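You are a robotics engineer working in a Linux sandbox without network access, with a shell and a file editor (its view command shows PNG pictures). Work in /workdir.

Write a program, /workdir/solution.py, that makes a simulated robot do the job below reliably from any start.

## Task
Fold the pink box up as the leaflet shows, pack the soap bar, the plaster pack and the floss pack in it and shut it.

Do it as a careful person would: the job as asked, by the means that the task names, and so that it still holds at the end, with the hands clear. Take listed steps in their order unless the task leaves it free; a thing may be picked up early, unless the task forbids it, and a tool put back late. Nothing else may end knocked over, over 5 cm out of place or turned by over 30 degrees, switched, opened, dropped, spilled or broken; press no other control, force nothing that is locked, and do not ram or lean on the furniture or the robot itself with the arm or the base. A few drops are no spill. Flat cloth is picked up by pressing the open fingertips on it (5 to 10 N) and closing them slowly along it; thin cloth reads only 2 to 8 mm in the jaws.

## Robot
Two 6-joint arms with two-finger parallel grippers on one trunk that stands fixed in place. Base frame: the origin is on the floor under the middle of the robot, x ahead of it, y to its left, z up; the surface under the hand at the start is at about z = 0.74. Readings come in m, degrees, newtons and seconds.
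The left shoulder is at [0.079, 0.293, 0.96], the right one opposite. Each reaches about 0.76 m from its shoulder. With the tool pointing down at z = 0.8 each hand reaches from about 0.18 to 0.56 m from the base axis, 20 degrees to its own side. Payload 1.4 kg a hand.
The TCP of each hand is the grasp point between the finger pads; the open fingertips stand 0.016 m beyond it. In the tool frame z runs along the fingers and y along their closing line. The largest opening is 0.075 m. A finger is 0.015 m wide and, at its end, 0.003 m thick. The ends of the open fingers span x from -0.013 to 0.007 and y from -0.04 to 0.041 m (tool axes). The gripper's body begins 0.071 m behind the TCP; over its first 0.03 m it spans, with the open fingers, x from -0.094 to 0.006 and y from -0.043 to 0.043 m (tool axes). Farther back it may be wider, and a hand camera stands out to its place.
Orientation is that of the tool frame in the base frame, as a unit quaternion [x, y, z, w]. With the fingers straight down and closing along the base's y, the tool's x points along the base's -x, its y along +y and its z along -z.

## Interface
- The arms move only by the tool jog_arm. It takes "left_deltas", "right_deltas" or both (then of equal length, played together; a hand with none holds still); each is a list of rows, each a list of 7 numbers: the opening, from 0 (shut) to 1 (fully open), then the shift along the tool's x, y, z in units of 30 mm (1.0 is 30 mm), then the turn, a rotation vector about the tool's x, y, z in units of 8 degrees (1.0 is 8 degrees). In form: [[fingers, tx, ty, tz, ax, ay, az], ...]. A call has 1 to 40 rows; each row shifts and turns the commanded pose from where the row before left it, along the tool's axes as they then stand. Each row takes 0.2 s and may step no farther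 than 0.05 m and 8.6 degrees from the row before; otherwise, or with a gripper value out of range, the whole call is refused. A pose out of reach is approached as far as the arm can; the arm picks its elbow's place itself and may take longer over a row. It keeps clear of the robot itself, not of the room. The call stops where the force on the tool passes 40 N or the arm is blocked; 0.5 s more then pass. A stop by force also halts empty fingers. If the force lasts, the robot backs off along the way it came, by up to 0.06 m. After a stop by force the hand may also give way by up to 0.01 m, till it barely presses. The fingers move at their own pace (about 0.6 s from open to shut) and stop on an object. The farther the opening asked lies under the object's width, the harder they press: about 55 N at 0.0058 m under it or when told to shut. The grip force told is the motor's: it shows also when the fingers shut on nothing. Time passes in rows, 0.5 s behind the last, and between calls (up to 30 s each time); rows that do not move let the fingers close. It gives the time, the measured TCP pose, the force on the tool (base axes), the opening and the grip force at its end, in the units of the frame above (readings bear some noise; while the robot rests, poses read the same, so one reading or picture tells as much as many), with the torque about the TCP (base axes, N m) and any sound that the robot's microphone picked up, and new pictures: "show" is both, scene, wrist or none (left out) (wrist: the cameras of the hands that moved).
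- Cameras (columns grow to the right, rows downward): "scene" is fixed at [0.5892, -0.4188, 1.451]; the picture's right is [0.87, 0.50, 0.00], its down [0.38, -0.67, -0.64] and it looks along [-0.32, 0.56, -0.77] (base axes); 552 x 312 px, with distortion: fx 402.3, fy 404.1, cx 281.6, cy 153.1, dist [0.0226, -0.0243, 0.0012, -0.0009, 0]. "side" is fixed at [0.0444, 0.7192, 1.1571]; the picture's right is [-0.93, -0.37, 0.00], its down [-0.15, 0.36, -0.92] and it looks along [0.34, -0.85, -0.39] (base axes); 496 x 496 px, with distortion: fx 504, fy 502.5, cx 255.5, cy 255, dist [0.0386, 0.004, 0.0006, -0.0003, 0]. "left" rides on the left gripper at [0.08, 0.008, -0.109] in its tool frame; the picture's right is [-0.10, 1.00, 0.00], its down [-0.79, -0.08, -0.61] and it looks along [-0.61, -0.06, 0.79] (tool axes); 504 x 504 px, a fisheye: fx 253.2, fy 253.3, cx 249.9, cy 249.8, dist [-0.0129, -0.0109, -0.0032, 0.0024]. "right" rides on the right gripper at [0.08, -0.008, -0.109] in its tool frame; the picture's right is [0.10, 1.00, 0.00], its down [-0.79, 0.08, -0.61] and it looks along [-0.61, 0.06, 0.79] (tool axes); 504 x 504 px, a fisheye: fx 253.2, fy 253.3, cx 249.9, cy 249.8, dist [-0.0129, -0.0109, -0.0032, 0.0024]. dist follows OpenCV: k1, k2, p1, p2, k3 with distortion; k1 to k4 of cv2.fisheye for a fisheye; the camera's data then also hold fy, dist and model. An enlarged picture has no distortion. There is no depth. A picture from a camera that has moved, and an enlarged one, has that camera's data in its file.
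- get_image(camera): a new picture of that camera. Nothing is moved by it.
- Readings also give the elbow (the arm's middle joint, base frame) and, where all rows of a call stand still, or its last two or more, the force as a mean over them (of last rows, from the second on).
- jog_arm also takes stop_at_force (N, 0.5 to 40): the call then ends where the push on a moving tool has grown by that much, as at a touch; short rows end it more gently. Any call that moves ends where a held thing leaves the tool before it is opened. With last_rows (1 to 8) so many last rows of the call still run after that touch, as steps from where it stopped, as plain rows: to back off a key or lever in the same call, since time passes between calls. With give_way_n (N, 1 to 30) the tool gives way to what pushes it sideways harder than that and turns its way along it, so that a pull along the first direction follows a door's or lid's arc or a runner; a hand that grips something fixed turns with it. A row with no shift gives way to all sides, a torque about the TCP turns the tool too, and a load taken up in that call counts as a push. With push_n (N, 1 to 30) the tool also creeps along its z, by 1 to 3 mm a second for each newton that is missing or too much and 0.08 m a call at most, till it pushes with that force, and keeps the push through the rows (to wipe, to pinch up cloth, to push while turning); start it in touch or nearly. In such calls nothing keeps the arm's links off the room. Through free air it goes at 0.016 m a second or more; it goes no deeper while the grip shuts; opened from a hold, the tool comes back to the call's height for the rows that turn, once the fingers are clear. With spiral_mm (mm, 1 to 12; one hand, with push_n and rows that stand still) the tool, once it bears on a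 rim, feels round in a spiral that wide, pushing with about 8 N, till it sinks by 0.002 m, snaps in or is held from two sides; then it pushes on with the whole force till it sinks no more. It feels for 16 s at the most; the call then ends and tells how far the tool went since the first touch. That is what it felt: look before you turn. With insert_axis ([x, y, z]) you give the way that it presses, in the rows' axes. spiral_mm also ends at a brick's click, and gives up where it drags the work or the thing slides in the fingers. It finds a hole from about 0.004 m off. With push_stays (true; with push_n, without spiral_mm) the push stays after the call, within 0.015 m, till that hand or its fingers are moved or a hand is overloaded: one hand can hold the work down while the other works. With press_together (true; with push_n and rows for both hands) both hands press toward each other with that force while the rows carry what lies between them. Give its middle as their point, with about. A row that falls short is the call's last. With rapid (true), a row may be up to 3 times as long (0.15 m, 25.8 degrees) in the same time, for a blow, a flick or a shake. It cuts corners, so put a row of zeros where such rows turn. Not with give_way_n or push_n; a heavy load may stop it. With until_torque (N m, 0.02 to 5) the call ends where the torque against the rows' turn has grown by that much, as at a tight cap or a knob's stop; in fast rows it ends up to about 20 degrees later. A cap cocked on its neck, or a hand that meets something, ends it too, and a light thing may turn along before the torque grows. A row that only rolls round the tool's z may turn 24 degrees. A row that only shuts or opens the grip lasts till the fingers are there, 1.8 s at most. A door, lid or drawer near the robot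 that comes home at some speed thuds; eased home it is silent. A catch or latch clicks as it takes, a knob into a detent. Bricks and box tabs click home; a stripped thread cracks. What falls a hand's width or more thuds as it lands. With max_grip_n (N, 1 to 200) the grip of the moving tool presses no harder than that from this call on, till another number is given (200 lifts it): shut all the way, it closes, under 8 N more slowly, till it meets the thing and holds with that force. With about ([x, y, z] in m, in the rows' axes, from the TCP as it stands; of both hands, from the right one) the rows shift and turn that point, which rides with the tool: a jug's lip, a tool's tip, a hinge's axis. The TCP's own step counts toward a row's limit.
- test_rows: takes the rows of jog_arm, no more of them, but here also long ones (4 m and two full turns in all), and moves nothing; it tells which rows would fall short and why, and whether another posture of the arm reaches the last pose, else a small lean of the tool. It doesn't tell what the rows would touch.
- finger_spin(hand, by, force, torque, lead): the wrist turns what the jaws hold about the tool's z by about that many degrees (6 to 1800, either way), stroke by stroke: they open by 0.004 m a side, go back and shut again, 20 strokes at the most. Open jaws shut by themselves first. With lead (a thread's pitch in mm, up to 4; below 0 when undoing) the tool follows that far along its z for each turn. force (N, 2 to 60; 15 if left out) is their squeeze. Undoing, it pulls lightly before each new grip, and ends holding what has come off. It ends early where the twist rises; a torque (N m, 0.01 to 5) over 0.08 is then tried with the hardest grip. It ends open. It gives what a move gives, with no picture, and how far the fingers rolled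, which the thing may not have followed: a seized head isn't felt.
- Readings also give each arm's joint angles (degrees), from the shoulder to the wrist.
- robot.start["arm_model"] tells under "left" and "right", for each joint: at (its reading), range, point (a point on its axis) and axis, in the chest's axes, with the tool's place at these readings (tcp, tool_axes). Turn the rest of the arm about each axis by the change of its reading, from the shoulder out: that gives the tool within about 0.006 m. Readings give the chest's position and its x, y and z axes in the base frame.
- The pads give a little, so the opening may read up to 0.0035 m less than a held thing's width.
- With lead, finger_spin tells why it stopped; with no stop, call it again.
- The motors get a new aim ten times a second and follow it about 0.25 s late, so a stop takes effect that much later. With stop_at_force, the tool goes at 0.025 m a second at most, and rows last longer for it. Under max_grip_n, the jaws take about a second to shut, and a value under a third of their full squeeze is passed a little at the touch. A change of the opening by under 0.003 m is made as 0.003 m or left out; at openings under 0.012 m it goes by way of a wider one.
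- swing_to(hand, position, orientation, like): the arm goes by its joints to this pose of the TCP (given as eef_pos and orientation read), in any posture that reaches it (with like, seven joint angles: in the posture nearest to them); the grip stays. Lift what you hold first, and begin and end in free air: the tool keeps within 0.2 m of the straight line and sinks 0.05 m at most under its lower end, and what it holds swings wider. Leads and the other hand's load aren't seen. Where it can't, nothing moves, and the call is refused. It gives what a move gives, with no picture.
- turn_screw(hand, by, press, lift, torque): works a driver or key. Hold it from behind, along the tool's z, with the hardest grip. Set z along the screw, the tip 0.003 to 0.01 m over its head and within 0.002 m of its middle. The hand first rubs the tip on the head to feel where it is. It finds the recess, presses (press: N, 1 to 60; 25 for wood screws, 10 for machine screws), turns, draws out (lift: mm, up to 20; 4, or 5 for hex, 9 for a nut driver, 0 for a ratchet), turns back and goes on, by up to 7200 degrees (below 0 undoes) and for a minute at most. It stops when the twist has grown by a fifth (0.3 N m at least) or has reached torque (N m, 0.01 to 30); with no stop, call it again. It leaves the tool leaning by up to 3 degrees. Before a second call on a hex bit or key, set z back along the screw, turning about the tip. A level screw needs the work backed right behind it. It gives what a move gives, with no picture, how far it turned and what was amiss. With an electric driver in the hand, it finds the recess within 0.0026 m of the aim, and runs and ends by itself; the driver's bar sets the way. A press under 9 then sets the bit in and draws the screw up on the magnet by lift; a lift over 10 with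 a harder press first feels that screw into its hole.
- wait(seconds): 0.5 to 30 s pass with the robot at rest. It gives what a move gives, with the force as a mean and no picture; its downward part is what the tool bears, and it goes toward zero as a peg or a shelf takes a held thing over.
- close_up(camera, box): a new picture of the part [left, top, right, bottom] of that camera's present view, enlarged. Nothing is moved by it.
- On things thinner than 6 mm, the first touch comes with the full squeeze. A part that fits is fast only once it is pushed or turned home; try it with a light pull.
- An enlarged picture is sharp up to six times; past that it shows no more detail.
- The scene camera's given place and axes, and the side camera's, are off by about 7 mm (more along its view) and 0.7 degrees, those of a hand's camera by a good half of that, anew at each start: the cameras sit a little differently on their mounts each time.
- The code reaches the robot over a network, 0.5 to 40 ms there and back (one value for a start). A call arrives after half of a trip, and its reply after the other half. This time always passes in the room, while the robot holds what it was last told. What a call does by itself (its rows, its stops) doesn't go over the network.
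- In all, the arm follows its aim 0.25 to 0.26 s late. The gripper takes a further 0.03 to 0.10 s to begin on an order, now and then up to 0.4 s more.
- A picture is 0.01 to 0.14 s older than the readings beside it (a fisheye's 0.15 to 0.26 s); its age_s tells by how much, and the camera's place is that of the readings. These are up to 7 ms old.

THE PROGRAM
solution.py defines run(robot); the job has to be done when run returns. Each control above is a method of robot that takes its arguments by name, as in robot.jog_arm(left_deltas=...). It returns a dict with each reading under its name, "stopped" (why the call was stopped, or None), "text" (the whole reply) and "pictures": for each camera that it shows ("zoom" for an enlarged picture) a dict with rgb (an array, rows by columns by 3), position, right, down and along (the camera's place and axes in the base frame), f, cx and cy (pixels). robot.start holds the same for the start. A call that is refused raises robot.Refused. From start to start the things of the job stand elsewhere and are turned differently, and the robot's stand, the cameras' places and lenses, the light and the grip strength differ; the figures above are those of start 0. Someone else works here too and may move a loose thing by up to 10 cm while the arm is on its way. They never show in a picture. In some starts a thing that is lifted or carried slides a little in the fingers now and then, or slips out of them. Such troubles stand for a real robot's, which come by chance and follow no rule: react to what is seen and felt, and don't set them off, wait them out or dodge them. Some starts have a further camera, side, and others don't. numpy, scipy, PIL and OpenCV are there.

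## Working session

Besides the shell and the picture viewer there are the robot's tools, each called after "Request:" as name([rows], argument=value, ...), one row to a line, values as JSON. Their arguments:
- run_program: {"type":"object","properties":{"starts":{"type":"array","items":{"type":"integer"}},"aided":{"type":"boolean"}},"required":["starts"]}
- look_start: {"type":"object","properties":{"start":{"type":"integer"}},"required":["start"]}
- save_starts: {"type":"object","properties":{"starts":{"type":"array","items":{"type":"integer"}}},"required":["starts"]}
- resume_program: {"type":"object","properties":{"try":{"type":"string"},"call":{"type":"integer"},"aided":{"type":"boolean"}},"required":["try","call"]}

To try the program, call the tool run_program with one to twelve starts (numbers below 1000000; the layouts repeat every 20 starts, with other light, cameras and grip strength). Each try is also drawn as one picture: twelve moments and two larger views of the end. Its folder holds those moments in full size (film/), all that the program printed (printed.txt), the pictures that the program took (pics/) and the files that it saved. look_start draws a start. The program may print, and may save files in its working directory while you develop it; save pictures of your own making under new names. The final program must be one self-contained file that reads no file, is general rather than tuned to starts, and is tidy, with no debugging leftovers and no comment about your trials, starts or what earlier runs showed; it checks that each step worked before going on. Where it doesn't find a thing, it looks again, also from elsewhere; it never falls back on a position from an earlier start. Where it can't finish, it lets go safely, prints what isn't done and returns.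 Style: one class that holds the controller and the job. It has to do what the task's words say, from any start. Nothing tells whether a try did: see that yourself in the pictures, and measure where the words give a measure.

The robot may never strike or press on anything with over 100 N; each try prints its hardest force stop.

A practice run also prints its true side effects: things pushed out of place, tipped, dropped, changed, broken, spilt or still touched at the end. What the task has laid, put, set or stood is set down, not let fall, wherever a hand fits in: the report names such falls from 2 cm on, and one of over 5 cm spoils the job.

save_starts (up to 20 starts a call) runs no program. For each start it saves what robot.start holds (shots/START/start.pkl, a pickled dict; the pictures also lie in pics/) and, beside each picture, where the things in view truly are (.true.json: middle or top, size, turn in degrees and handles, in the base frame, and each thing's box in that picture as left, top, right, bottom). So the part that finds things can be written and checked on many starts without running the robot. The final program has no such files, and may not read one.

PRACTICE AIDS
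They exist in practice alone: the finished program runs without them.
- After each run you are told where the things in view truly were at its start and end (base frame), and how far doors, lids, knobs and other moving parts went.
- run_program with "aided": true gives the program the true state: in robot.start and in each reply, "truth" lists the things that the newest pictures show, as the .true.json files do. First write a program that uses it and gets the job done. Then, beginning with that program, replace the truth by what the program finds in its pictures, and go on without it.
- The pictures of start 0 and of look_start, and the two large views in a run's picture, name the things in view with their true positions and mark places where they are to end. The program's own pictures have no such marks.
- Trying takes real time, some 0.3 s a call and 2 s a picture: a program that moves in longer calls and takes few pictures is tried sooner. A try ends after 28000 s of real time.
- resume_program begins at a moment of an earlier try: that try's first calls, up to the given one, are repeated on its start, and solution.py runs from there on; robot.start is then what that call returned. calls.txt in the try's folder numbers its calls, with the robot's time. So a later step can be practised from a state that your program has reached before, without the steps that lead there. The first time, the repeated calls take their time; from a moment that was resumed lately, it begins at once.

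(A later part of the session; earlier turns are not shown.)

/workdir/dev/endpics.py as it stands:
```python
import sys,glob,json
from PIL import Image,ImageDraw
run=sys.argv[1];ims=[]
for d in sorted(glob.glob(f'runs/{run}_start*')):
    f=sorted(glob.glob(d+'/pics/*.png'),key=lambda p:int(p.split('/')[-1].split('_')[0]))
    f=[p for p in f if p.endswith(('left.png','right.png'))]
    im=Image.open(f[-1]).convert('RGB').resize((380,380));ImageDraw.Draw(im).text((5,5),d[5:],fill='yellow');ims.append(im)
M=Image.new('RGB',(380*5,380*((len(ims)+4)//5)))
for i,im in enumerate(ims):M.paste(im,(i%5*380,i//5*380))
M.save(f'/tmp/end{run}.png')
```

Request:
run_program(starts=[240,241,242,243,244,245,246,247,248,249])

```text
start 240: the program ran to its end; ended at 1054 s after 678 calls; force stops 1, the hardest at 40 N; side effects: none; picture: runs/109_start240/film.png
truly, at the start (base frame, m): pink box middle [0.306, -0.026, 0.741], turned 0.0 degrees; soap bar middle [0.489, 0.173, 0.75], turned 87.0 degrees; pink box inside top [0.306, -0.024, 0.743], turned 0.0 degrees; plaster pack middle [0.505, -0.013, 0.749], turned -90.0 degrees; floss pack middle [0.5, -0.121, 0.749], turned -112.0 degrees; pink box wall top middle [0.307, -0.16, 0.741], turned to -0.0 degrees (shut 90.0, open 0.0); pink box front wall middle [0.307, -0.132, 0.741], turned to -0.0 degrees (shut 90.0, open 0.0); pink box lid middle [0.305, 0.182, 0.741], turned to 0.0 degrees (shut 90.0, open 0.0); pink box inner wall middle [0.307, -0.187, 0.741], turned to 0.0 degrees (shut 90.0, open 0.0); pink box back wall middle [0.305, 0.081, 0.741], turned to -0.0 degrees (shut 90.0, open 0.0); pink box left front ear middle [0.196, -0.134, 0.741], turned to -0.0 degrees (shut 90.0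, open 0.0); pink box left lid wing middle [0.204, 0.184, 0.741], turned to 0.0 degrees (shut 90.0, open 0.0); pink box right lid wing middle [0.406, 0.185, 0.741], turned to 0.0 degrees (shut 90.0, open 0.0); pink box lid flap middle [0.304, 0.278, 0.741], turned to 0.0 degrees (shut 90.0, open 0.0); pink box right front ear middle [0.418, -0.132, 0.741], turned to -0.0 degrees (shut 90.0, open 0.0); pink box left back ear middle [0.194, 0.079, 0.741], turned to 0.0 degrees (shut 90.0, open 0.0)
truly, at the end (base frame, m): pink box middle [0.329, -0.055, 0.741], turned 0.0 degrees; soap bar middle [0.323, -0.013, 0.753], turned 180.0 degrees; pink box inside top [0.329, -0.053, 0.743], turned 0.0 degrees; plaster pack middle [0.296, -0.082, 0.752], turned -178.0 degrees; floss pack middle [0.364, -0.084, 0.752], turned -180.0 degrees; thread guard middle [0.237, -0.387, 0.762], turned 0.0 degrees; thread guard middle [0.323, -0.387, 0.756], turned 0.0 degrees; thread guard middle [0.237, -0.473, 0.762], turned 0.0 degrees; guard board middle [0.28, -0.43, 0.752], turned -90.0 degrees; thread guard middle [0.323, -0.473, 0.756], turned 0.0 degrees; spare wheel middle [0.44, -0.37, 0.752], turned 0.0 degrees; spare wheel middle [0.44, -0.495, 0.752], turned 0.0 degrees; pink box wall top middle [0.329, -0.133, 0.791], turned to 80.1 degrees (shut 90.0, open 0.0); pink box left front ear middle [0.271, -0.133, 0.766], turned to 89.6 degrees (shut 90.0, open 0.0); pink box front wall middle [0.329, -0.136, 0.766], turned to 89.5 degrees (shut 90.0, open 0.0); pink box inner wall middle [0.329, -0.129, 0.768], turned to 98.9 degrees (shut 90.0, open 0.0)
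truly, parts that move: pink box wall top turns from 90 (shut) to 0 (open) degrees: -0 at the start, -0.3 to 81.3 on the way, 80.1 at the end; pink box front wall turns from 90 (shut) to 0 (open) degrees: -0 at the start, -0.1 to 90.6 on the way, 89.5 at the end; pink box lid turns from 90 (shut) to 0 (open) degrees: 0 at the start, -5.3 to 94.9 on the way, 94.9 at the end; pink box inner wall turns from 90 (shut) to 0 (open) degrees: 0 at the start, -0.1 to 126.5 on the way, 98.9 at the end; pink box back wall turns from 90 (shut) to 0 (open) degrees: -0 at the start, -1.7 to 90.7 on the way, 87.6 at the end; pink box left front ear turns from 90 (shut) to 0 (open) degrees: -0 at the start, -5.6 to 164.7 on the way, 89.6 at the end; pink box left lid wing turns from 90 (shut) to 0 (open) degrees: 0 at the start, 0 to 154.6 on the way, 90 at the end; pink box right lid wing turns from 90 (shut) to 0 (open) degrees: 0 at the start, 0 to 156.5 on the way, 91.3 at the end
The box is folded, packed and shut.

start 241: the program ran to its end; ended at 1205 s after 738 calls; force stops 0; side effects: none; picture: runs/109_start241/film.png
truly, at the start (base frame, m): pink box middle [0.3, 0.032, 0.741], turned 161.0 degrees; soap bar middle [0.501, 0.209, 0.75], turned -96.0 degrees; pink box inside top [0.299, 0.03, 0.743], turned 161.0 degrees; plaster pack middle [0.493, -0.046, 0.749], turned -54.0 degrees; floss pack middle [0.444, -0.157, 0.749], turned -81.0 degrees; pink box left back ear middle [0.371, -0.104, 0.741], turned to 0.0 degrees (shut 90.0, open 0.0); pink box back wall middle [0.266, -0.069, 0.741], turned to -0.0 degrees (shut 90.0, open 0.0); pink box left lid wing middle [0.328, -0.2, 0.741], turned to 0.0 degrees (shut 90.0, open 0.0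); pink box lid middle [0.233, -0.164, 0.741], turned to 0.0 degrees (shut 90.0, open 0.0); pink box wall top middle [0.343, 0.159, 0.741], turned to -0.0 degrees (shut 90.0, open 0.0); pink box front wall middle [0.334, 0.132, 0.741], turned to -0.0 degrees (shut 90.0, open 0.0); pink box right front ear middle [0.229, 0.169, 0.741], turned to -0.0 degrees (shut 90.0, open 0.0); pink box inner wall middle [0.352, 0.185, 0.741], turned to 0.0 degrees (shut 90.0, open 0.0); pink box left side middle [0.405, -0.004, 0.741], turned to -0.0 degrees (shut 90.0, open 0.0); pink box right side middle [0.194, 0.068, 0.741], turned to 0.0 degrees (shut 90.0, open 0.0); pink box right back ear middle [0.161, -0.033, 0.741], turned to 0.0 degrees (shut 90.0, open 0.0)
truly, at the end (base frame, m): pink box middle [0.343, 0.071, 0.741], turned 177.0 degrees; soap bar middle [0.334, 0.034, 0.753], turned -3.0 degrees; pink box inside top [0.343, 0.069, 0.743], turned 177.0 degrees; plaster pack middle [0.307, 0.096, 0.752], turned -3.0 degrees; floss pack middle [0.383, 0.091, 0.752], turned 177.0 degrees; thread guard middle [0.323, -0.387, 0.756], turned 0.0 degrees; thread guard middle [0.237, -0.387, 0.762], turned 0.0 degrees; thread guard middle [0.323, -0.473, 0.756], turned 0.0 degrees; guard board middle [0.28, -0.43, 0.752], turned -90.0 degrees; thread guard middle [0.237, -0.473, 0.762], turned 0.0 degrees; spare wheel middle [0.44, -0.37, 0.752], turned 0.0 degrees; spare wheel middle [0.44, -0.495, 0.752], turned 0.0 degrees; pink box wall top middle [0.347, 0.15, 0.791], turned to 81.7 degrees (shut 90.0, open 0.0); pink box right front ear middle [0.29, 0.152, 0.766], turned to 89.6 degrees (shut 90.0, open 0.0); pink box front wall middle [0.347, 0.153, 0.766],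 turned to 89.5 degrees (shut 90.0, open 0.0); teal t-shirt middle [0.395, 0.663, 0.762], its own corners (two of the hem, then the upper outer ends) [[0.339, 0.617, 0.756], [0.342, 0.649, 0.741], [0.398, 0.634, 0.741], [0.341, 0.766, 0.741]], the middle of its top edge [0.429, 0.678, 0.744], 23% lying open
truly, parts that move: pink box left back ear turns from 90 (shut) to 0 (open) degrees: 0 at the start, -2.2 to 164.7 on the way, 89.4 at the end; pink box back wall turns from 90 (shut) to 0 (open) degrees: -0 at the start, -0.8 to 90.7 on the way, 87.6 at the end; pink box left lid wing turns from 90 (shut) to 0 (open) degrees: 0 at the start, -0.1 to 156.2 on the way, 91.1 at the end; pink box lid turns from 90 (shut) to 0 (open) degrees: 0 at the start, -5.1 to 94.9 on the way, 94.9 at the end; pink box wall top turns from 90 (shut) to 0 (open) degrees: -0 at the start, -0.2 to 82.5 on the way, 81.7 at the end; pink box front wall turns from 90 (shut) to 0 (open) degrees: -0 at the start, -0.1 to 90.6 on the way, 89.5 at the end; pink box right front ear turns from 90 (shut) to 0 (open) degrees: -0 at the start, -4.5 to 162.5 on the way, 89.6 at the end; pink box inner wall turns from 90 (shut) to 0 (open) degrees: 0 at the start, 0 to 126.2 on the way, 97.4 at the end
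The box is folded, packed and shut.

start 242: the program ran to its end; ended at 1154 s after 746 calls; force stops 4, the hardest at 40 N; side effects: none; picture: runs/109_start242/film.png
truly, at the start (base frame, m): pink box middle [0.304, -0.175, 0.741], turned 6.0 degrees; soap bar middle [0.504, 0.048, 0.75], turned -94.0 degrees; pink box inside top [0.304, -0.174, 0.743], turned 6.0 degrees; plaster pack middle [0.5, -0.296, 0.749], turned 111.0 degrees; floss pack middle [0.489, -0.121, 0.749], turned -79.0 degrees; pink box lid middle [0.284, 0.031, 0.741], turned to 0.0 degrees (shut 90.0, open 0.0); pink box front wall middle [0.315, -0.281, 0.741], turned to -0.0 degrees (shut 90.0, open 0.0); pink box wall top middle [0.317, -0.309, 0.741], turned to -0.0 degrees (shut 90.0, open 0.0); pink box inner wall middle [0.32, -0.336, 0.741], turned to 0.0 degrees (shut 90.0, open 0.0); pink box left lid wing middle [0.184, 0.024, 0.741], turned to 0.0 degrees (shut 90.0, open 0.0); pink box back wall middle [0.294, -0.07, 0.741], turned to -0.0 degrees (shut 90.0, open 0.0); pink box lid flap middle [0.275, 0.127, 0.741], turned to 0.0 degrees (shut 90.0, open 0.0); pink box left front ear middle [0.204, -0.293, 0.741], turned to -0.0 degrees (shut 90.0, open 0.0); pink box right lid wing middle [0.384, 0.044, 0.741], turned to 0.0 degrees (shut 90.0, open 0.0); pink box right front ear middle [0.425, -0.271, 0.741], turned to -0.0 degrees (shut 90.0, open 0.0); pink box left side middle [0.194, -0.186, 0.741], turned to 0.0 degrees (shut 90.0, open 0.0)
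truly, at the end (base frame, m): pink box middle [0.34, -0.037, 0.741], turned 3.0 degrees; soap bar middle [0.332, 0.005, 0.753], turned 3.0 degrees; pink box inside top [0.34, -0.035, 0.743], turned 3.0 degrees; plaster pack middle [0.308, -0.066, 0.752], turned -178.0 degrees; floss pack middle [0.376, -0.063, 0.752], turned -176.0 degrees; thread guard middle [0.323, -0.487, 0.756], turned 0.0 degrees; thread guard middle [0.237, -0.487, 0.762], turned 0.0 degrees; guard board middle [0.28, -0.53, 0.752], turned -90.0 degrees; spare wheel middle [0.44, -0.47, 0.752], turned 0.0 degrees; thread guard middle [0.323, -0.573, 0.756], turned 0.0 degrees; thread guard middle [0.237, -0.573, 0.762], turned 0.0 degrees; teal t-shirt middle [0.395, 0.563, 0.762], its own corners (two of the hem, then the upper outer ends) [[0.339, 0.517, 0.756], [0.342, 0.549, 0.741], [0.398, 0.534, 0.741], [0.341, 0.666, 0.741]], the middle of its top edge [0.429, 0.578, 0.744], 23% lying open; pink box wall top middle [0.344, -0.115, 0.791], turned to 80.6 degrees (shut 90.0, open 0.0); pink box left front ear middle [0.287, -0.118, 0.766], turned to 89.6 degrees (shut 90.0, open 0.0); spare wheel middle [0.44, -0.595, 0.752], turned 0.0 degrees; pink box front wall middle [0.344, -0.119, 0.766], turned to 89.5 degrees (shut 90.0, open 0.0)
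truly, parts that move: pink box lid turns from 90 (shut) to 0 (open) degrees: 0 at the start, -5.7 to 94.9 on the way, 94.9 at the end; pink box front wall turns from 90 (shut) to 0 (open) degrees: -0 at the start, -0.2 to 90.7 on the way, 89.5 at the end; pink box wall top turns from 90 (shut) to 0 (open) degrees: -0 at the start, -0.6 to 82 on the way, 80.6 at the end; pink box inner wall turns from 90 (shut) to 0 (open) degrees: 0 at the start, -0.1 to 126.3 on the way, 98.4 at the end; pink box left lid wing turns from 90 (shut) to 0 (open) degrees: 0 at the start, 0 to 154.4 on the way, 90.1 at the end; pink box back wall turns from 90 (shut) to 0 (open) degrees: -0 at the start, -1.6 to 90.7 on the way, 87.6 at the end; pink box lid flap turns from 90 (shut) to 0 (open) degrees: 0 at the start, -11.2 to 112.2 on the way, 84.9 at the end; pink box left front ear turns from 90 (shut) to 0 (open) degrees: -0 at the start, -5.4 to 167.9 on the way, 89.6 at the end
The box is folded, packed and shut.

start 243: the program ran to its end; ended at 1053 s after 668 calls; force stops 0; side effects: none; picture: runs/109_start243/film.png
truly, at the start (base frame, m): pink box middle [0.285, 0.048, 0.741], turned -9.0 degrees; soap bar middle [0.502, 0.144, 0.75], turned -87.0 degrees; pink box inside top [0.286, 0.05, 0.743], turned -9.0 degrees; plaster pack middle [0.475, -0.045, 0.749], turned -83.0 degrees; floss pack middle [0.43, -0.157, 0.749], turned -116.0 degrees; pink box wall top middle [0.264, -0.084, 0.741], turned to -0.0 degrees (shut 90.0, open 0.0); pink box inner wall middle [0.26, -0.111, 0.741], turned to 0.0 degrees (shut 90.0, open 0.0); pink box front wall middle [0.269, -0.057, 0.741], turned to -0.0 degrees (shut 90.0, open 0.0); pink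 box right front ear middle [0.378, -0.075, 0.741], turned to -0.0 degrees (shut 90.0, open 0.0); pink box right side middle [0.395, 0.031, 0.741], turned to 0.0 degrees (shut 90.0, open 0.0); pink box left front ear middle [0.159, -0.041, 0.741], turned to -0.0 degrees (shut 90.0, open 0.0); pink box back wall middle [0.302, 0.153, 0.741], turned to -0.0 degrees (shut 90.0, open 0.0); pink box lid middle [0.318, 0.253, 0.741], turned to 0.0 degrees (shut 90.0, open 0.0); pink box left back ear middle [0.192, 0.17, 0.741], turned to 0.0 degrees (shut 90.0, open 0.0); pink box right back ear middle [0.411, 0.135, 0.741], turned to 0.0 degrees (shut 90.0, open 0.0); pink box left side middle [0.175, 0.066, 0.741], turned to 0.0 degrees (shut 90.0, open 0.0)
truly, at the end (base frame, m): pink box middle [0.334, -0.05, 0.741], turned 1.0 degrees; soap bar middle [0.332, -0.009, 0.753], turned 1.0 degrees; pink box inside top [0.334, -0.049, 0.743], turned 1.0 degrees; plaster pack middle [0.3, -0.078, 0.752], turned -179.0 degrees; floss pack middle [0.373, -0.077, 0.752], turned -179.0 degrees; thread guard middle [0.237, -0.387, 0.762], turned 0.0 degrees; thread guard middle [0.323, -0.387, 0.756], turned 0.0 degrees; guard board middle [0.28, -0.43, 0.752], turned -90.0 degrees; thread guard middle [0.237, -0.473, 0.762], turned 0.0 degrees; thread guard middle [0.323, -0.473, 0.756], turned 0.0 degrees; spare wheel middle [0.44, -0.37, 0.752], turned 0.0 degrees; spare wheel middle [0.44, -0.495, 0.752], turned 0.0 degrees; pink box wall top middle [0.335, -0.129, 0.791], turned to 80.9 degrees (shut 90.0, open 0.0); pink box left front ear middle [0.277, -0.129, 0.766], turned to 89.6 degrees (shut 90.0, open 0.0); pink box front wall middle [0.335, -0.132, 0.766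], turned to 89.5 degrees (shut 90.0, open 0.0); pink box inner wall middle [0.335, -0.125, 0.767], turned to 98.2 degrees (shut 90.0, open 0.0)
truly, parts that move: pink box wall top turns from 90 (shut) to 0 (open) degrees: -0 at the start, -0.2 to 81.3 on the way, 80.9 at the end; pink box inner wall turns from 90 (shut) to 0 (open) degrees: 0 at the start, -0.1 to 127 on the way, 98.2 at the end; pink box front wall turns from 90 (shut) to 0 (open) degrees: -0 at the start, -0.1 to 90.7 on the way, 89.5 at the end; pink box right front ear turns from 90 (shut) to 0 (open) degrees: -0 at the start, -3.7 to 167 on the way, 89.6 at the end; pink box right side turns from 90 (shut) to 0 (open) degrees: 0 at the start, 0 to 136.3 on the way, 90.5 at the end; pink box left front ear turns from 90 (shut) to 0 (open) degrees: -0 at the start, -6.2 to 166.3 on the way, 89.6 at the end; pink box back wall turns from 90 (shut) to 0 (open) degrees: -0 at the start, -1.6 to 90.7 on the way, 87.6 at the end; pink box lid turns from 90 (shut) to 0 (open) degrees: 0 at the start, -5 to 94.9 on the way, 94.9 at the end
The box is folded, packed and shut.

start 244: the program ran to its end; ended at 1209 s after 728 calls; force stops 0; side effects: none; picture: runs/109_start244/film.png
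truly, at the start (base frame, m): pink box middle [0.481, -0.008, 0.741], turned 10.0 degrees; soap bar middle [0.652, 0.114, 0.75], turned -86.0 degrees; pink box inside top [0.48, -0.007, 0.743], turned 10.0 degrees; plaster pack middle [0.661, 0.0, 0.749], turned -90.0 degrees; floss pack middle [0.661, -0.11, 0.749], turned -88.0 degrees; pink box left front ear middle [0.389, -0.133, 0.741], turned to -0.0 degrees (shut 90.0, open 0.0); pink box left side middle [0.371, -0.027, 0.741], turned to 0.0 degrees (shut 90.0, open 0.0); pink box front wall middle [0.499, -0.113, 0.741], turned to -0.0 degrees (shut 90.0, open 0.0); pink box wall top middle [0.503, -0.141, 0.741], turned to -0.0 degrees (shut 90.0, open 0.0); pink box left back ear middle [0.354, 0.077, 0.741], turned to 0.0 degrees (shut 90.0, open 0.0); pink box inner wall middle [0.508, -0.168, 0.741], turned to 0.0 degrees (shut 90.0, open 0.0); pink box left lid wing middle [0.346, 0.182, 0.741], turned to 0.0 degrees (shut 90.0, open 0.0); pink box back wall middle [0.463, 0.096, 0.741], turned to -0.0 degrees (shut 90.0, open 0.0); pink box lid middle [0.446, 0.196, 0.741], turned to 0.0 degrees (shut 90.0, open 0.0); pink box right front ear middle [0.608, -0.096, 0.741], turned to -0.0 degrees (shut 90.0, open 0.0); thread guard middle [0.387, -0.437, 0.762], turned 0.0 degrees
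truly, at the end (base frame, m): pink box middle [0.407, -0.053, 0.741], turned 12.0 degrees; soap bar middle [0.396, -0.014, 0.753], turned 11.0 degrees; pink box inside top [0.407, -0.051, 0.743], turned 12.0 degrees; plaster pack middle [0.373, -0.09, 0.752], turned 12.0 degrees; floss pack middle [0.447, -0.074, 0.752], turned -167.0 degrees; thread guard middle [0.387, -0.437, 0.762], turned 0.0 degrees; thread guard middle [0.387, -0.523, 0.762], turned 0.0 degrees; guard board middle [0.43, -0.48, 0.752], turned -90.0 degrees; thread guard middle [0.473, -0.437, 0.756], turned 0.0 degrees; thread guard middle [0.473, -0.523, 0.756], turned 0.0 degrees; pink box left front ear middle [0.368, -0.142, 0.766], turned to 89.6 degrees (shut 90.0, open 0.0); pink box wall top middle [0.424, -0.129, 0.791], turned to 80.6 degrees (shut 90.0, open 0.0); pink box front wall middle [0.425, -0.133, 0.766], turned to 89.5 degrees (shut 90.0, open 0.0); pink box inner wall middle [0.423, -0.126, 0.767], turned to 98.4 degrees (shut 90.0, open 0.0); pink box lid flap middle [0.422, -0.121, 0.764], turned to 84.9 degrees (shut 90.0, open 0.0); spare wheel middle [0.59, -0.42, 0.752], turned 0.0 degrees
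truly, parts that move: pink box left front ear turns from 90 (shut) to 0 (open) degrees: -0 at the start, -4.7 to 167.8 on the way, 89.6 at the end; pink box left side turns from 90 (shut) to 0 (open) degrees: 0 at the start, 0 to 136.8 on the way, 89.7 at the end; pink box front wall turns from 90 (shut) to 0 (open) degrees: -0 at the start, -0.1 to 90.7 on the way, 89.5 at the end; pink box wall top turns from 90 (shut) to 0 (open) degrees: -0 at the start, -0.4 to 81.2 on the way, 80.6 at the end; pink box left back ear turns from 90 (shut) to 0 (open) degrees: 0 at the start, -4.7 to 163.2 on the way, 89.7 at the end; pink box inner wall turns from 90 (shut) to 0 (open) degrees: 0 at the start, 0 to 126.9 on the way, 98.4 at the end; pink box left lid wing turns from 90 (shut) to 0 (open) degrees: 0 at the start, 0 to 154.8 on the way, 90 at the end; pink box back wall turns from 90 (shut) to 0 (open) degrees: -0 at the start, -1.7 to 90.7 on the way, 87.6 at the end
The box is folded, packed and shut.

start 245: the program ran to its end; ended at 1114 s after 714 calls; force stops 0; side effects: none; picture: runs/109_start245/film.png
truly, at the start (base frame, m): pink box middle [0.329, -0.015, 0.741], turned 7.0 degrees; soap bar middle [0.549, 0.208, 0.75], turned 98.0 degrees; pink box inside top [0.329, -0.014, 0.743], turned 7.0 degrees; plaster pack middle [0.529, 0.059, 0.749], turned -75.0 degrees; floss pack middle [0.548, -0.097, 0.749], turned -102.0 degrees; pink box front wall middle [0.342, -0.121, 0.741], turned to -0.0 degrees (shut 90.0, open 0.0); pink box wall top middle [0.345, -0.149, 0.741], turned to -0.0 degrees (shut 90.0, open 0.0); pink box inner wall middle [0.349, -0.176, 0.741], turned to 0.0 degrees (shut 90.0, open 0.0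); pink box left front ear middle [0.232, -0.136, 0.741], turned to -0.0 degrees (shut 90.0, open 0.0); pink box left side middle [0.219, -0.029, 0.741], turned to 0.0 degrees (shut 90.0, open 0.0); pink box right front ear middle [0.452, -0.109, 0.741], turned to -0.0 degrees (shut 90.0, open 0.0); pink box lid middle [0.304, 0.19, 0.741], turned to 0.0 degrees (shut 90.0, open 0.0); pink box back wall middle [0.316, 0.09, 0.741], turned to -0.0 degrees (shut 90.0, open 0.0); pink box right side middle [0.439, -0.002, 0.741], turned to 0.0 degrees (shut 90.0, open 0.0); pink box left lid wing middle [0.203, 0.181, 0.741], turned to 0.0 degrees (shut 90.0, open 0.0); pink box right lid wing middle [0.403, 0.206, 0.741], turned to 0.0 degrees (shut 90.0, open 0.0)
truly, at the end (base frame, m): pink box middle [0.364, -0.051, 0.741], turned 4.0 degrees; soap bar middle [0.358, -0.01, 0.753], turned -176.0 degrees; pink box inside top [0.364, -0.049, 0.743], turned 4.0 degrees; plaster pack middle [0.331, -0.077, 0.752], turned 6.0 degrees; floss pack middle [0.405, -0.077, 0.752], turned -175.0 degrees; thread guard middle [0.287, -0.437, 0.762], turned 0.0 degrees; thread guard middle [0.373, -0.437, 0.756], turned 0.0 degrees; guard board middle [0.33, -0.48, 0.752], turned -90.0 degrees; thread guard middle [0.287, -0.523, 0.762], turned 0.0 degrees; thread guard middle [0.373, -0.523, 0.756], turned 0.0 degrees; spare wheel middle [0.49, -0.42, 0.752], turned 0.0 degrees; pink box wall top middle [0.37, -0.129, 0.791], turned to 81.1 degrees (shut 90.0, open 0.0); pink box left front ear middle [0.313, -0.133, 0.766], turned to 89.6 degrees (shut 90.0, open 0.0); spare wheel middle [0.49, -0.545, 0.752], turned 0.0 degrees; teal t-shirt middle [0.445, 0.613, 0.762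], its own corners (two of the hem, then the upper outer ends) [[0.389, 0.567, 0.756], [0.392, 0.599, 0.741], [0.448, 0.584, 0.741], [0.391, 0.716, 0.741]], the middle of its top edge [0.479, 0.628, 0.744], 23% lying open; pink box front wall middle [0.37, -0.133, 0.766], turned to 89.5 degrees (shut 90.0, open 0.0)
truly, parts that move: pink box front wall turns from 90 (shut) to 0 (open) degrees: -0 at the start, -0.1 to 90.7 on the way, 89.5 at the end; pink box wall top turns from 90 (shut) to 0 (open) degrees: -0 at the start, -0.3 to 82.1 on the way, 81.1 at the end; pink box inner wall turns from 90 (shut) to 0 (open) degrees: 0 at the start, -0.1 to 126.4 on the way, 98 at the end; pink box left front ear turns from 90 (shut) to 0 (open) degrees: -0 at the start, -4.1 to 163.5 on the way, 89.6 at the end; pink box left side turns from 90 (shut) to 0 (open) degrees: 0 at the start, 0 to 136.5 on the way, 89.7 at the end; pink box right front ear turns from 90 (shut) to 0 (open) degrees: -0 at the start, -1.5 to 164.6 on the way, 89.6 at the end; pink box lid turns from 90 (shut) to 0 (open) degrees: 0 at the start, -7.5 to 94.8 on the way, 94.8 at the end; pink box back wall turns from 90 (shut) to 0 (open) degrees: -0 at the start, -1.7 to 90.7 on the way, 87.7 at the end
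Mishap: the inner wall's tabs do not click into the base.
The box is folded, packed and shut.

start 246: the program ran to its end; ended at 1080 s after 694 calls; force stops 1, the hardest at 40 N; side effects: none; picture: runs/109_start246/film.png
truly, at the start (base frame, m): pink box middle [0.288, 0.081, 0.741], turned 23.0 degrees; soap bar middle [0.502, 0.191, 0.75], turned -96.0 degrees; pink box inside top [0.287, 0.083, 0.743], turned 23.0 degrees; plaster pack middle [0.505, 0.039, 0.749], turned -98.0 degrees; floss pack middle [0.453, -0.12, 0.749], turned -66.0 degrees; pink box right back ear middle [0.347, 0.222, 0.741], turned to 0.0 degrees (shut 90.0, open 0.0); pink box right lid wing middle [0.297, 0.315, 0.741], turned to 0.0 degrees (shut 90.0, open 0.0); pink box inner wall middle [0.352, -0.067, 0.741], turned to -0.0 degrees (shut 90.0, open 0.0); pink box wall top middle [0.341, -0.042, 0.741], turned to -0.0 degrees (shut 90.0, open 0.0); pink box front wall middle [0.33, -0.016, 0.741], turned to -0.0 degrees (shut 90.0, open 0.0); pink box left front ear middle [0.229, -0.061, 0.741], turned to -0.0 degrees (shut 90.0, open 0.0); pink box right side middle [0.39, 0.126, 0.741], turned to 0.0 degrees (shut 90.0, open 0.0); pink box back wall middle [0.245, 0.179, 0.741], turned to -0.0 degrees (shut 90.0, open 0.0); pink box lid middle [0.205, 0.271, 0.741], turned to -0.0 degrees (shut 90.0, open 0.0); pink box right front ear middle [0.432, 0.027, 0.741], turned to -0.0 degrees (shut 90.0, open 0.0); pink box left side middle [0.186, 0.037, 0.741], turned to 0.0 degrees (shut 90.0, open 0.0)
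truly, at the end (base frame, m): pink box middle [0.339, -0.059, 0.741], turned 3.0 degrees; soap bar middle [0.335, -0.02, 0.753], turned 1.0 degrees; pink box inside top [0.339, -0.057, 0.743], turned 3.0 degrees; plaster pack middle [0.304, -0.086, 0.752], turned 1.0 degrees; floss pack middle [0.375, -0.085, 0.752], turned 3.0 degrees; thread guard middle [0.323, -0.387, 0.756], turned 0.0 degrees; thread guard middle [0.237, -0.387, 0.762], turned 0.0 degrees; thread guard middle [0.323, -0.473, 0.756], turned 0.0 degrees; guard board middle [0.28, -0.43, 0.752], turned -90.0 degrees; thread guard middle [0.237, -0.473, 0.762], turned 0.0 degrees; spare wheel middle [0.44, -0.37, 0.752], turned 0.0 degrees; spare wheel middle [0.44, -0.495, 0.752], turned 0.0 degrees; pink box wall top middle [0.343, -0.137, 0.791], turned to 79.8 degrees (shut 90.0, open 0.0); pink box left front ear middle [0.285, -0.14, 0.766], turned to 89.6 degrees (shut 90.0, open 0.0); pink box front wall middle [0.343, -0.141, 0.766], turned to 89.5 degrees (shut 90.0, open 0.0); pink box inner wall middle [0.343, -0.133, 0.768], turned to 99.2 degrees (shut 90.0, open 0.0)
truly, parts that move: pink box right back ear turns from 90 (shut) to 0 (open) degrees: 0 at the start, -2.2 to 166 on the way, 89.5 at the end; pink box right lid wing turns from 90 (shut) to 0 (open) degrees: 0 at the start, 0 to 156.5 on the way, 91.3 at the end; pink box inner wall turns from 90 (shut) to 0 (open) degrees: -0 at the start, -0 to 126.9 on the way, 99.2 at the end; pink box wall top turns from 90 (shut) to 0 (open) degrees: -0 at the start, -0.6 to 82 on the way, 79.8 at the end; pink box front wall turns from 90 (shut) to 0 (open) degrees: -0 at the start, -0.1 to 90.8 on the way, 89.5 at the end;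 pink box left front ear turns from 90 (shut) to 0 (open) degrees: -0 at the start, -4.4 to 166 on the way, 89.6 at the end; pink box right side turns from 90 (shut) to 0 (open) degrees: 0 at the start, 0 to 135.5 on the way, 90.4 at the end; pink box back wall turns from 90 (shut) to 0 (open) degrees: -0 at the start, -1.7 to 90.7 on the way, 87.6 at the end
The box is folded, packed and shut.

start 247: the program ran to its end; ended at 1063 s after 671 calls; force stops 0; side effects: none; picture: runs/109_start247/film.png
truly, at the start (base frame, m): pink box middle [0.272, 0.03, 0.741], turned 17.0 degrees; soap bar middle [0.498, 0.164, 0.75], turned -96.0 degrees; pink box inside top [0.272, 0.031, 0.743], turned 17.0 degrees; plaster pack middle [0.497, 0.064, 0.749], turned -101.0 degrees; floss pack middle [0.455, -0.178, 0.749], turned -124.0 degrees; pink box right back ear middle [0.347, 0.164, 0.741], turned to 0.0 degrees (shut 90.0, open 0.0); pink box wall top middle [0.312, -0.098, 0.741], turned to -0.0 degrees (shut 90.0, open 0.0); pink box front wall middle [0.304, -0.072, 0.741], turned to -0.0 degrees (shut 90.0, open 0.0); pink box inner wall middle [0.32, -0.125, 0.741], turned to -0.0 degrees (shut 90.0, open 0.0); pink box right lid wing middle [0.306, 0.261, 0.741], turned to 0.0 degrees (shut 90.0, open 0.0); pink box right front ear middle [0.41, -0.04, 0.741], turned to -0.0 degrees (shut 90.0, open 0.0); pink box right side middle [0.378, 0.063, 0.741], turned to 0.0 degrees (shut 90.0, open 0.0); pink box back wall middle [0.24, 0.131, 0.741], turned to -0.0 degrees (shut 90.0, open 0.0); pink box left front ear middle [0.198, -0.106, 0.741], turned to -0.0 degrees (shut 90.0, open 0.0); pink box lid middle [0.21, 0.227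, 0.741], turned to -0.0 degrees (shut 90.0, open 0.0); pink box left side middle [0.166, -0.004, 0.741], turned to 0.0 degrees (shut 90.0, open 0.0)
truly, at the end (base frame, m): pink box middle [0.343, -0.042, 0.741], turned 4.0 degrees; soap bar middle [0.335, -0.001, 0.753], turned 3.0 degrees; pink box inside top [0.343, -0.041, 0.743], turned 4.0 degrees; plaster pack middle [0.308, -0.066, 0.752], turned 3.0 degrees; floss pack middle [0.382, -0.068, 0.752], turned -175.0 degrees; thread guard middle [0.237, -0.387, 0.762], turned 0.0 degrees; thread guard middle [0.323, -0.387, 0.756], turned 0.0 degrees; guard board middle [0.28, -0.43, 0.752], turned -90.0 degrees; thread guard middle [0.237, -0.473, 0.762], turned 0.0 degrees; thread guard middle [0.323, -0.473, 0.756], turned 0.0 degrees; spare wheel middle [0.44, -0.37, 0.752], turned 0.0 degrees; spare wheel middle [0.44, -0.495, 0.752], turned 0.0 degrees; pink box wall top middle [0.349, -0.121, 0.791], turned to 80.6 degrees (shut 90.0, open 0.0); pink box left front ear middle [0.291, -0.125, 0.766], turned to 89.6 degrees (shut 90.0, open 0.0); pink box front wall middle [0.349, -0.124, 0.766], turned to 89.5 degrees (shut 90.0, open 0.0); pink box inner wall middle [0.348, -0.117, 0.767], turned to 98.5 degrees (shut 90.0, open 0.0)
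truly, parts that move: pink box right back ear turns from 90 (shut) to 0 (open) degrees: 0 at the start, -3.1 to 169.5 on the way, 89.4 at the end; pink box wall top turns from 90 (shut) to 0 (open) degrees: -0 at the start, -0.4 to 81.6 on the way, 80.6 at the end; pink box front wall turns from 90 (shut) to 0 (open) degrees: -0 at the start, -0.1 to 90.7 on the way, 89.5 at the end; pink box inner wall turns from 90 (shut) to 0 (open) degrees: -0 at the start, -0 to 126.9 on the way, 98.5 at the end; pink box right lid wing turns from 90 (shut) to 0 (open) degrees: 0 at the start, -0.3 to 156.7 on the way, 91.6 at the end; pink box right front ear turns from 90 (shut) to 0 (open) degrees: -0 at the start, -3.1 to 165.6 on the way, 89.6 at the end; pink box right side turns from 90 (shut) to 0 (open) degrees: 0 at the start, 0 to 136 on the way, 89.8 at the end; pink box back wall turns from 90 (shut) to 0 (open) degrees: -0 at the start, -1.6 to 90.7 on the way, 87.6 at the end
The box is folded, packed and shut.

start 248: the program ran to its end; ended at 1249 s after 791 calls; force stops 0; side effects: none; picture: runs/109_start248/film.png
truly, at the start (base frame, m): pink box middle [0.388, 0.067, 0.741], turned -7.0 degrees; soap bar middle [0.6, 0.198, 0.75], turned -83.0 degrees; pink box inside top [0.388, 0.069, 0.743], turned -7.0 degrees; plaster pack middle [0.589, 0.036, 0.749], turned -93.0 degrees; floss pack middle [0.52, -0.118, 0.749], turned 55.0 degrees; pink box back wall middle [0.4, 0.173, 0.741], turned to -0.0 degrees (shut 90.0, open 0.0); pink box inner wall middle [0.37, -0.093, 0.741], turned to 0.0 degrees (shut 90.0, open 0.0); pink box left back ear middle [0.29, 0.185, 0.741], turned to 0.0 degrees (shut 90.0, open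 0.0); pink box wall top middle [0.373, -0.066, 0.741], turned to -0.0 degrees (shut 90.0, open 0.0); pink box front wall middle [0.376, -0.038, 0.741], turned to -0.0 degrees (shut 90.0, open 0.0); pink box left front ear middle [0.265, -0.027, 0.741], turned to -0.0 degrees (shut 90.0, open 0.0); pink box lid middle [0.412, 0.273, 0.741], turned to 0.0 degrees (shut 90.0, open 0.0); pink box left lid wing middle [0.312, 0.288, 0.741], turned to 0.0 degrees (shut 90.0, open 0.0); pink box left side middle [0.278, 0.08, 0.741], turned to 0.0 degrees (shut 90.0, open 0.0); pink box right back ear middle [0.51, 0.16, 0.741], turned to 0.0 degrees (shut 90.0, open 0.0); pink box right lid wing middle [0.512, 0.265, 0.741], turned to 0.0 degrees (shut 90.0, open 0.0)
truly, at the end (base frame, m): pink box middle [0.366, -0.049, 0.741], turned 3.0 degrees; soap bar middle [0.359, -0.008, 0.753], turned 3.0 degrees; pink box inside top [0.366, -0.047, 0.743], turned 3.0 degrees; plaster pack middle [0.335, -0.077, 0.752], turned 3.0 degrees; floss pack middle [0.401, -0.074, 0.752], turned 3.0 degrees; thread guard middle [0.337, -0.387, 0.762], turned 0.0 degrees; thread guard middle [0.337, -0.473, 0.762], turned 0.0 degrees; guard board middle [0.38, -0.43, 0.752], turned -90.0 degrees; thread guard middle [0.423, -0.387, 0.756], turned 0.0 degrees; thread guard middle [0.423, -0.473, 0.756], turned 0.0 degrees; pink box wall top middle [0.37, -0.127, 0.791], turned to 81.2 degrees (shut 90.0, open 0.0); spare wheel middle [0.54, -0.37, 0.752], turned 0.0 degrees; pink box left front ear middle [0.313, -0.13, 0.766], turned to 89.6 degrees (shut 90.0, open 0.0); pink box front wall middle [0.37, -0.13, 0.766], turned to 89.5 degrees (shut 90.0, open 0.0); pink box inner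 wall middle [0.37, -0.123, 0.767], turned to 97.9 degrees (shut 90.0, open 0.0); spare wheel middle [0.54, -0.495, 0.752], turned 0.0 degrees
truly, parts that move: pink box back wall turns from 90 (shut) to 0 (open) degrees: -0 at the start, -1.6 to 90.7 on the way, 87.6 at the end; pink box inner wall turns from 90 (shut) to 0 (open) degrees: 0 at the start, 0 to 126.2 on the way, 97.9 at the end; pink box left back ear turns from 90 (shut) to 0 (open) degrees: 0 at the start, -1.7 to 162.8 on the way, 89.7 at the end; pink box wall top turns from 90 (shut) to 0 (open) degrees: -0 at the start, -0.4 to 82.5 on the way, 81.2 at the end; pink box front wall turns from 90 (shut) to 0 (open) degrees: -0 at the start, -0.1 to 90.6 on the way, 89.5 at the end; pink box left front ear turns from 90 (shut) to 0 (open) degrees: -0 at the start, -1.7 to 162.6 on the way, 89.6 at the end; pink box lid turns from 90 (shut) to 0 (open) degrees: 0 at the start, -6.4 to 94.9 on the way, 94.9 at the end; pink box left lid wing turns from 90 (shut) to 0 (open) degrees: 0 at the start, 0 to 154.8 on the way, 90.6 at the end
Mishap: the far side does not come off the table.
The box is folded, packed and shut.

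start 249: the program ran to its end; ended at 1079 s after 668 calls; force stops 0; side effects: none; picture: runs/109_start249/film.png
truly, at the start (base frame, m): pink box middle [0.413, -0.05, 0.741], turned 0.0 degrees; soap bar middle [0.602, 0.194, 0.75], turned -98.0 degrees; pink box inside top [0.413, -0.048, 0.743], turned 0.0 degrees; plaster pack middle [0.596, 0.064, 0.749], turned -96.0 degrees; floss pack middle [0.607, -0.034, 0.749], turned -93.0 degrees; pink box left side middle [0.302, -0.05, 0.741], turned to 0.0 degrees (shut 90.0, open 0.0); pink box left front ear middle [0.302, -0.158, 0.741], turned to -0.0 degrees (shut 90.0, open 0.0); pink box left lid wing middle [0.312, 0.16, 0.741], turned to 0.0 degrees (shut 90.0, open 0.0); pink box left back ear middle [0.302, 0.056, 0.741], turned to 0.0 degrees (shut 90.0, open 0.0); pink box lid middle [0.413, 0.157, 0.741], turned to 0.0 degrees (shut 90.0, open 0.0); pink box front wall middle [0.413, -0.156, 0.741], turned to -0.0 degrees (shut 90.0, open 0.0); pink box back wall middle [0.413, 0.056, 0.741], turned to -0.0 degrees (shut 90.0, open 0.0); pink box wall top middle [0.413, -0.184, 0.741], turned to -0.0 degrees (shut 90.0, open 0.0); pink box lid flap middle [0.412, 0.254, 0.741], turned to 0.0 degrees (shut 90.0, open 0.0); pink box inner wall middle [0.413, -0.212, 0.741], turned to 0.0 degrees (shut 90.0, open 0.0); pink box right lid wing middle [0.513, 0.161, 0.741], turned to 0.0 degrees (shut 90.0, open 0.0)
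truly, at the end (base frame, m): pink box middle [0.358, -0.053, 0.741], turned 2.0 degrees; soap bar middle [0.351, -0.013, 0.753], turned 2.0 degrees; pink box inside top [0.358, -0.052, 0.743], turned 2.0 degrees; plaster pack middle [0.323, -0.078, 0.752], turned 2.0 degrees; floss pack middle [0.403, -0.079, 0.752], turned -88.0 degrees; thread guard middle [0.337, -0.387, 0.762], turned 0.0 degrees; thread guard middle [0.337, -0.473, 0.762], turned 0.0 degrees; guard board middle [0.38, -0.43, 0.752], turned -90.0 degrees; thread guard middle [0.423, -0.387, 0.756], turned 0.0 degrees; thread guard middle [0.423, -0.473, 0.756], turned 0.0 degrees; pink box wall top middle [0.362, -0.132, 0.791], turned to 80.0 degrees (shut 90.0, open 0.0); pink box left front ear middle [0.304, -0.134, 0.766], turned to 89.6 degrees (shut 90.0, open 0.0); spare wheel middle [0.54, -0.37, 0.752], turned 0.0 degrees; pink box front wall middle [0.362, -0.135, 0.766], turned to 89.5 degrees (shut 90.0, open 0.0); pink box inner wall middle [0.361, -0.128, 0.768], turned to 99.0 degrees (shut 90.0, open 0.0); pink box lid flap middle [0.361, -0.123, 0.764], turned to 84.9 degrees (shut 90.0, open 0.0)
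truly, parts that move: pink box left side turns from 90 (shut) to 0 (open) degrees: 0 at the start, 0 to 137.1 on the way, 89.7 at the end; pink box left front ear turns from 90 (shut) to 0 (open) degrees: -0 at the start, -5.3 to 166.3 on the way, 89.6 at the end; pink box left lid wing turns from 90 (shut) to 0 (open) degrees: 0 at the start, 0 to 154.7 on the way, 90.2 at the end; pink box left back ear turns from 90 (shut) to 0 (open) degrees: 0 at the start, -5.2 to 162 on the way, 89.8 at the end; pink box lid turns from 90 (shut) to 0 (open) degrees: 0 at the start, -9 to 94.9 on the way, 94.9 at the end; pink box front wall turns from 90 (shut) to 0 (open) degrees: -0 at the start, -0.1 to 90.6 on the way, 89.5 at the end; pink box back wall turns from 90 (shut) to 0 (open) degrees: -0 at the start, -1.6 to 90.7 on the way, 87.6 at the end; pink box wall top turns from 90 (shut) to 0 (open) degrees: -0 at the start, -0.2 to 80.5 on the way, 80 at the end
The box is folded, packed and shut.
```

```bash
cd /workdir; python3 dev/endpics.py 109
```

```text
(no output)
```

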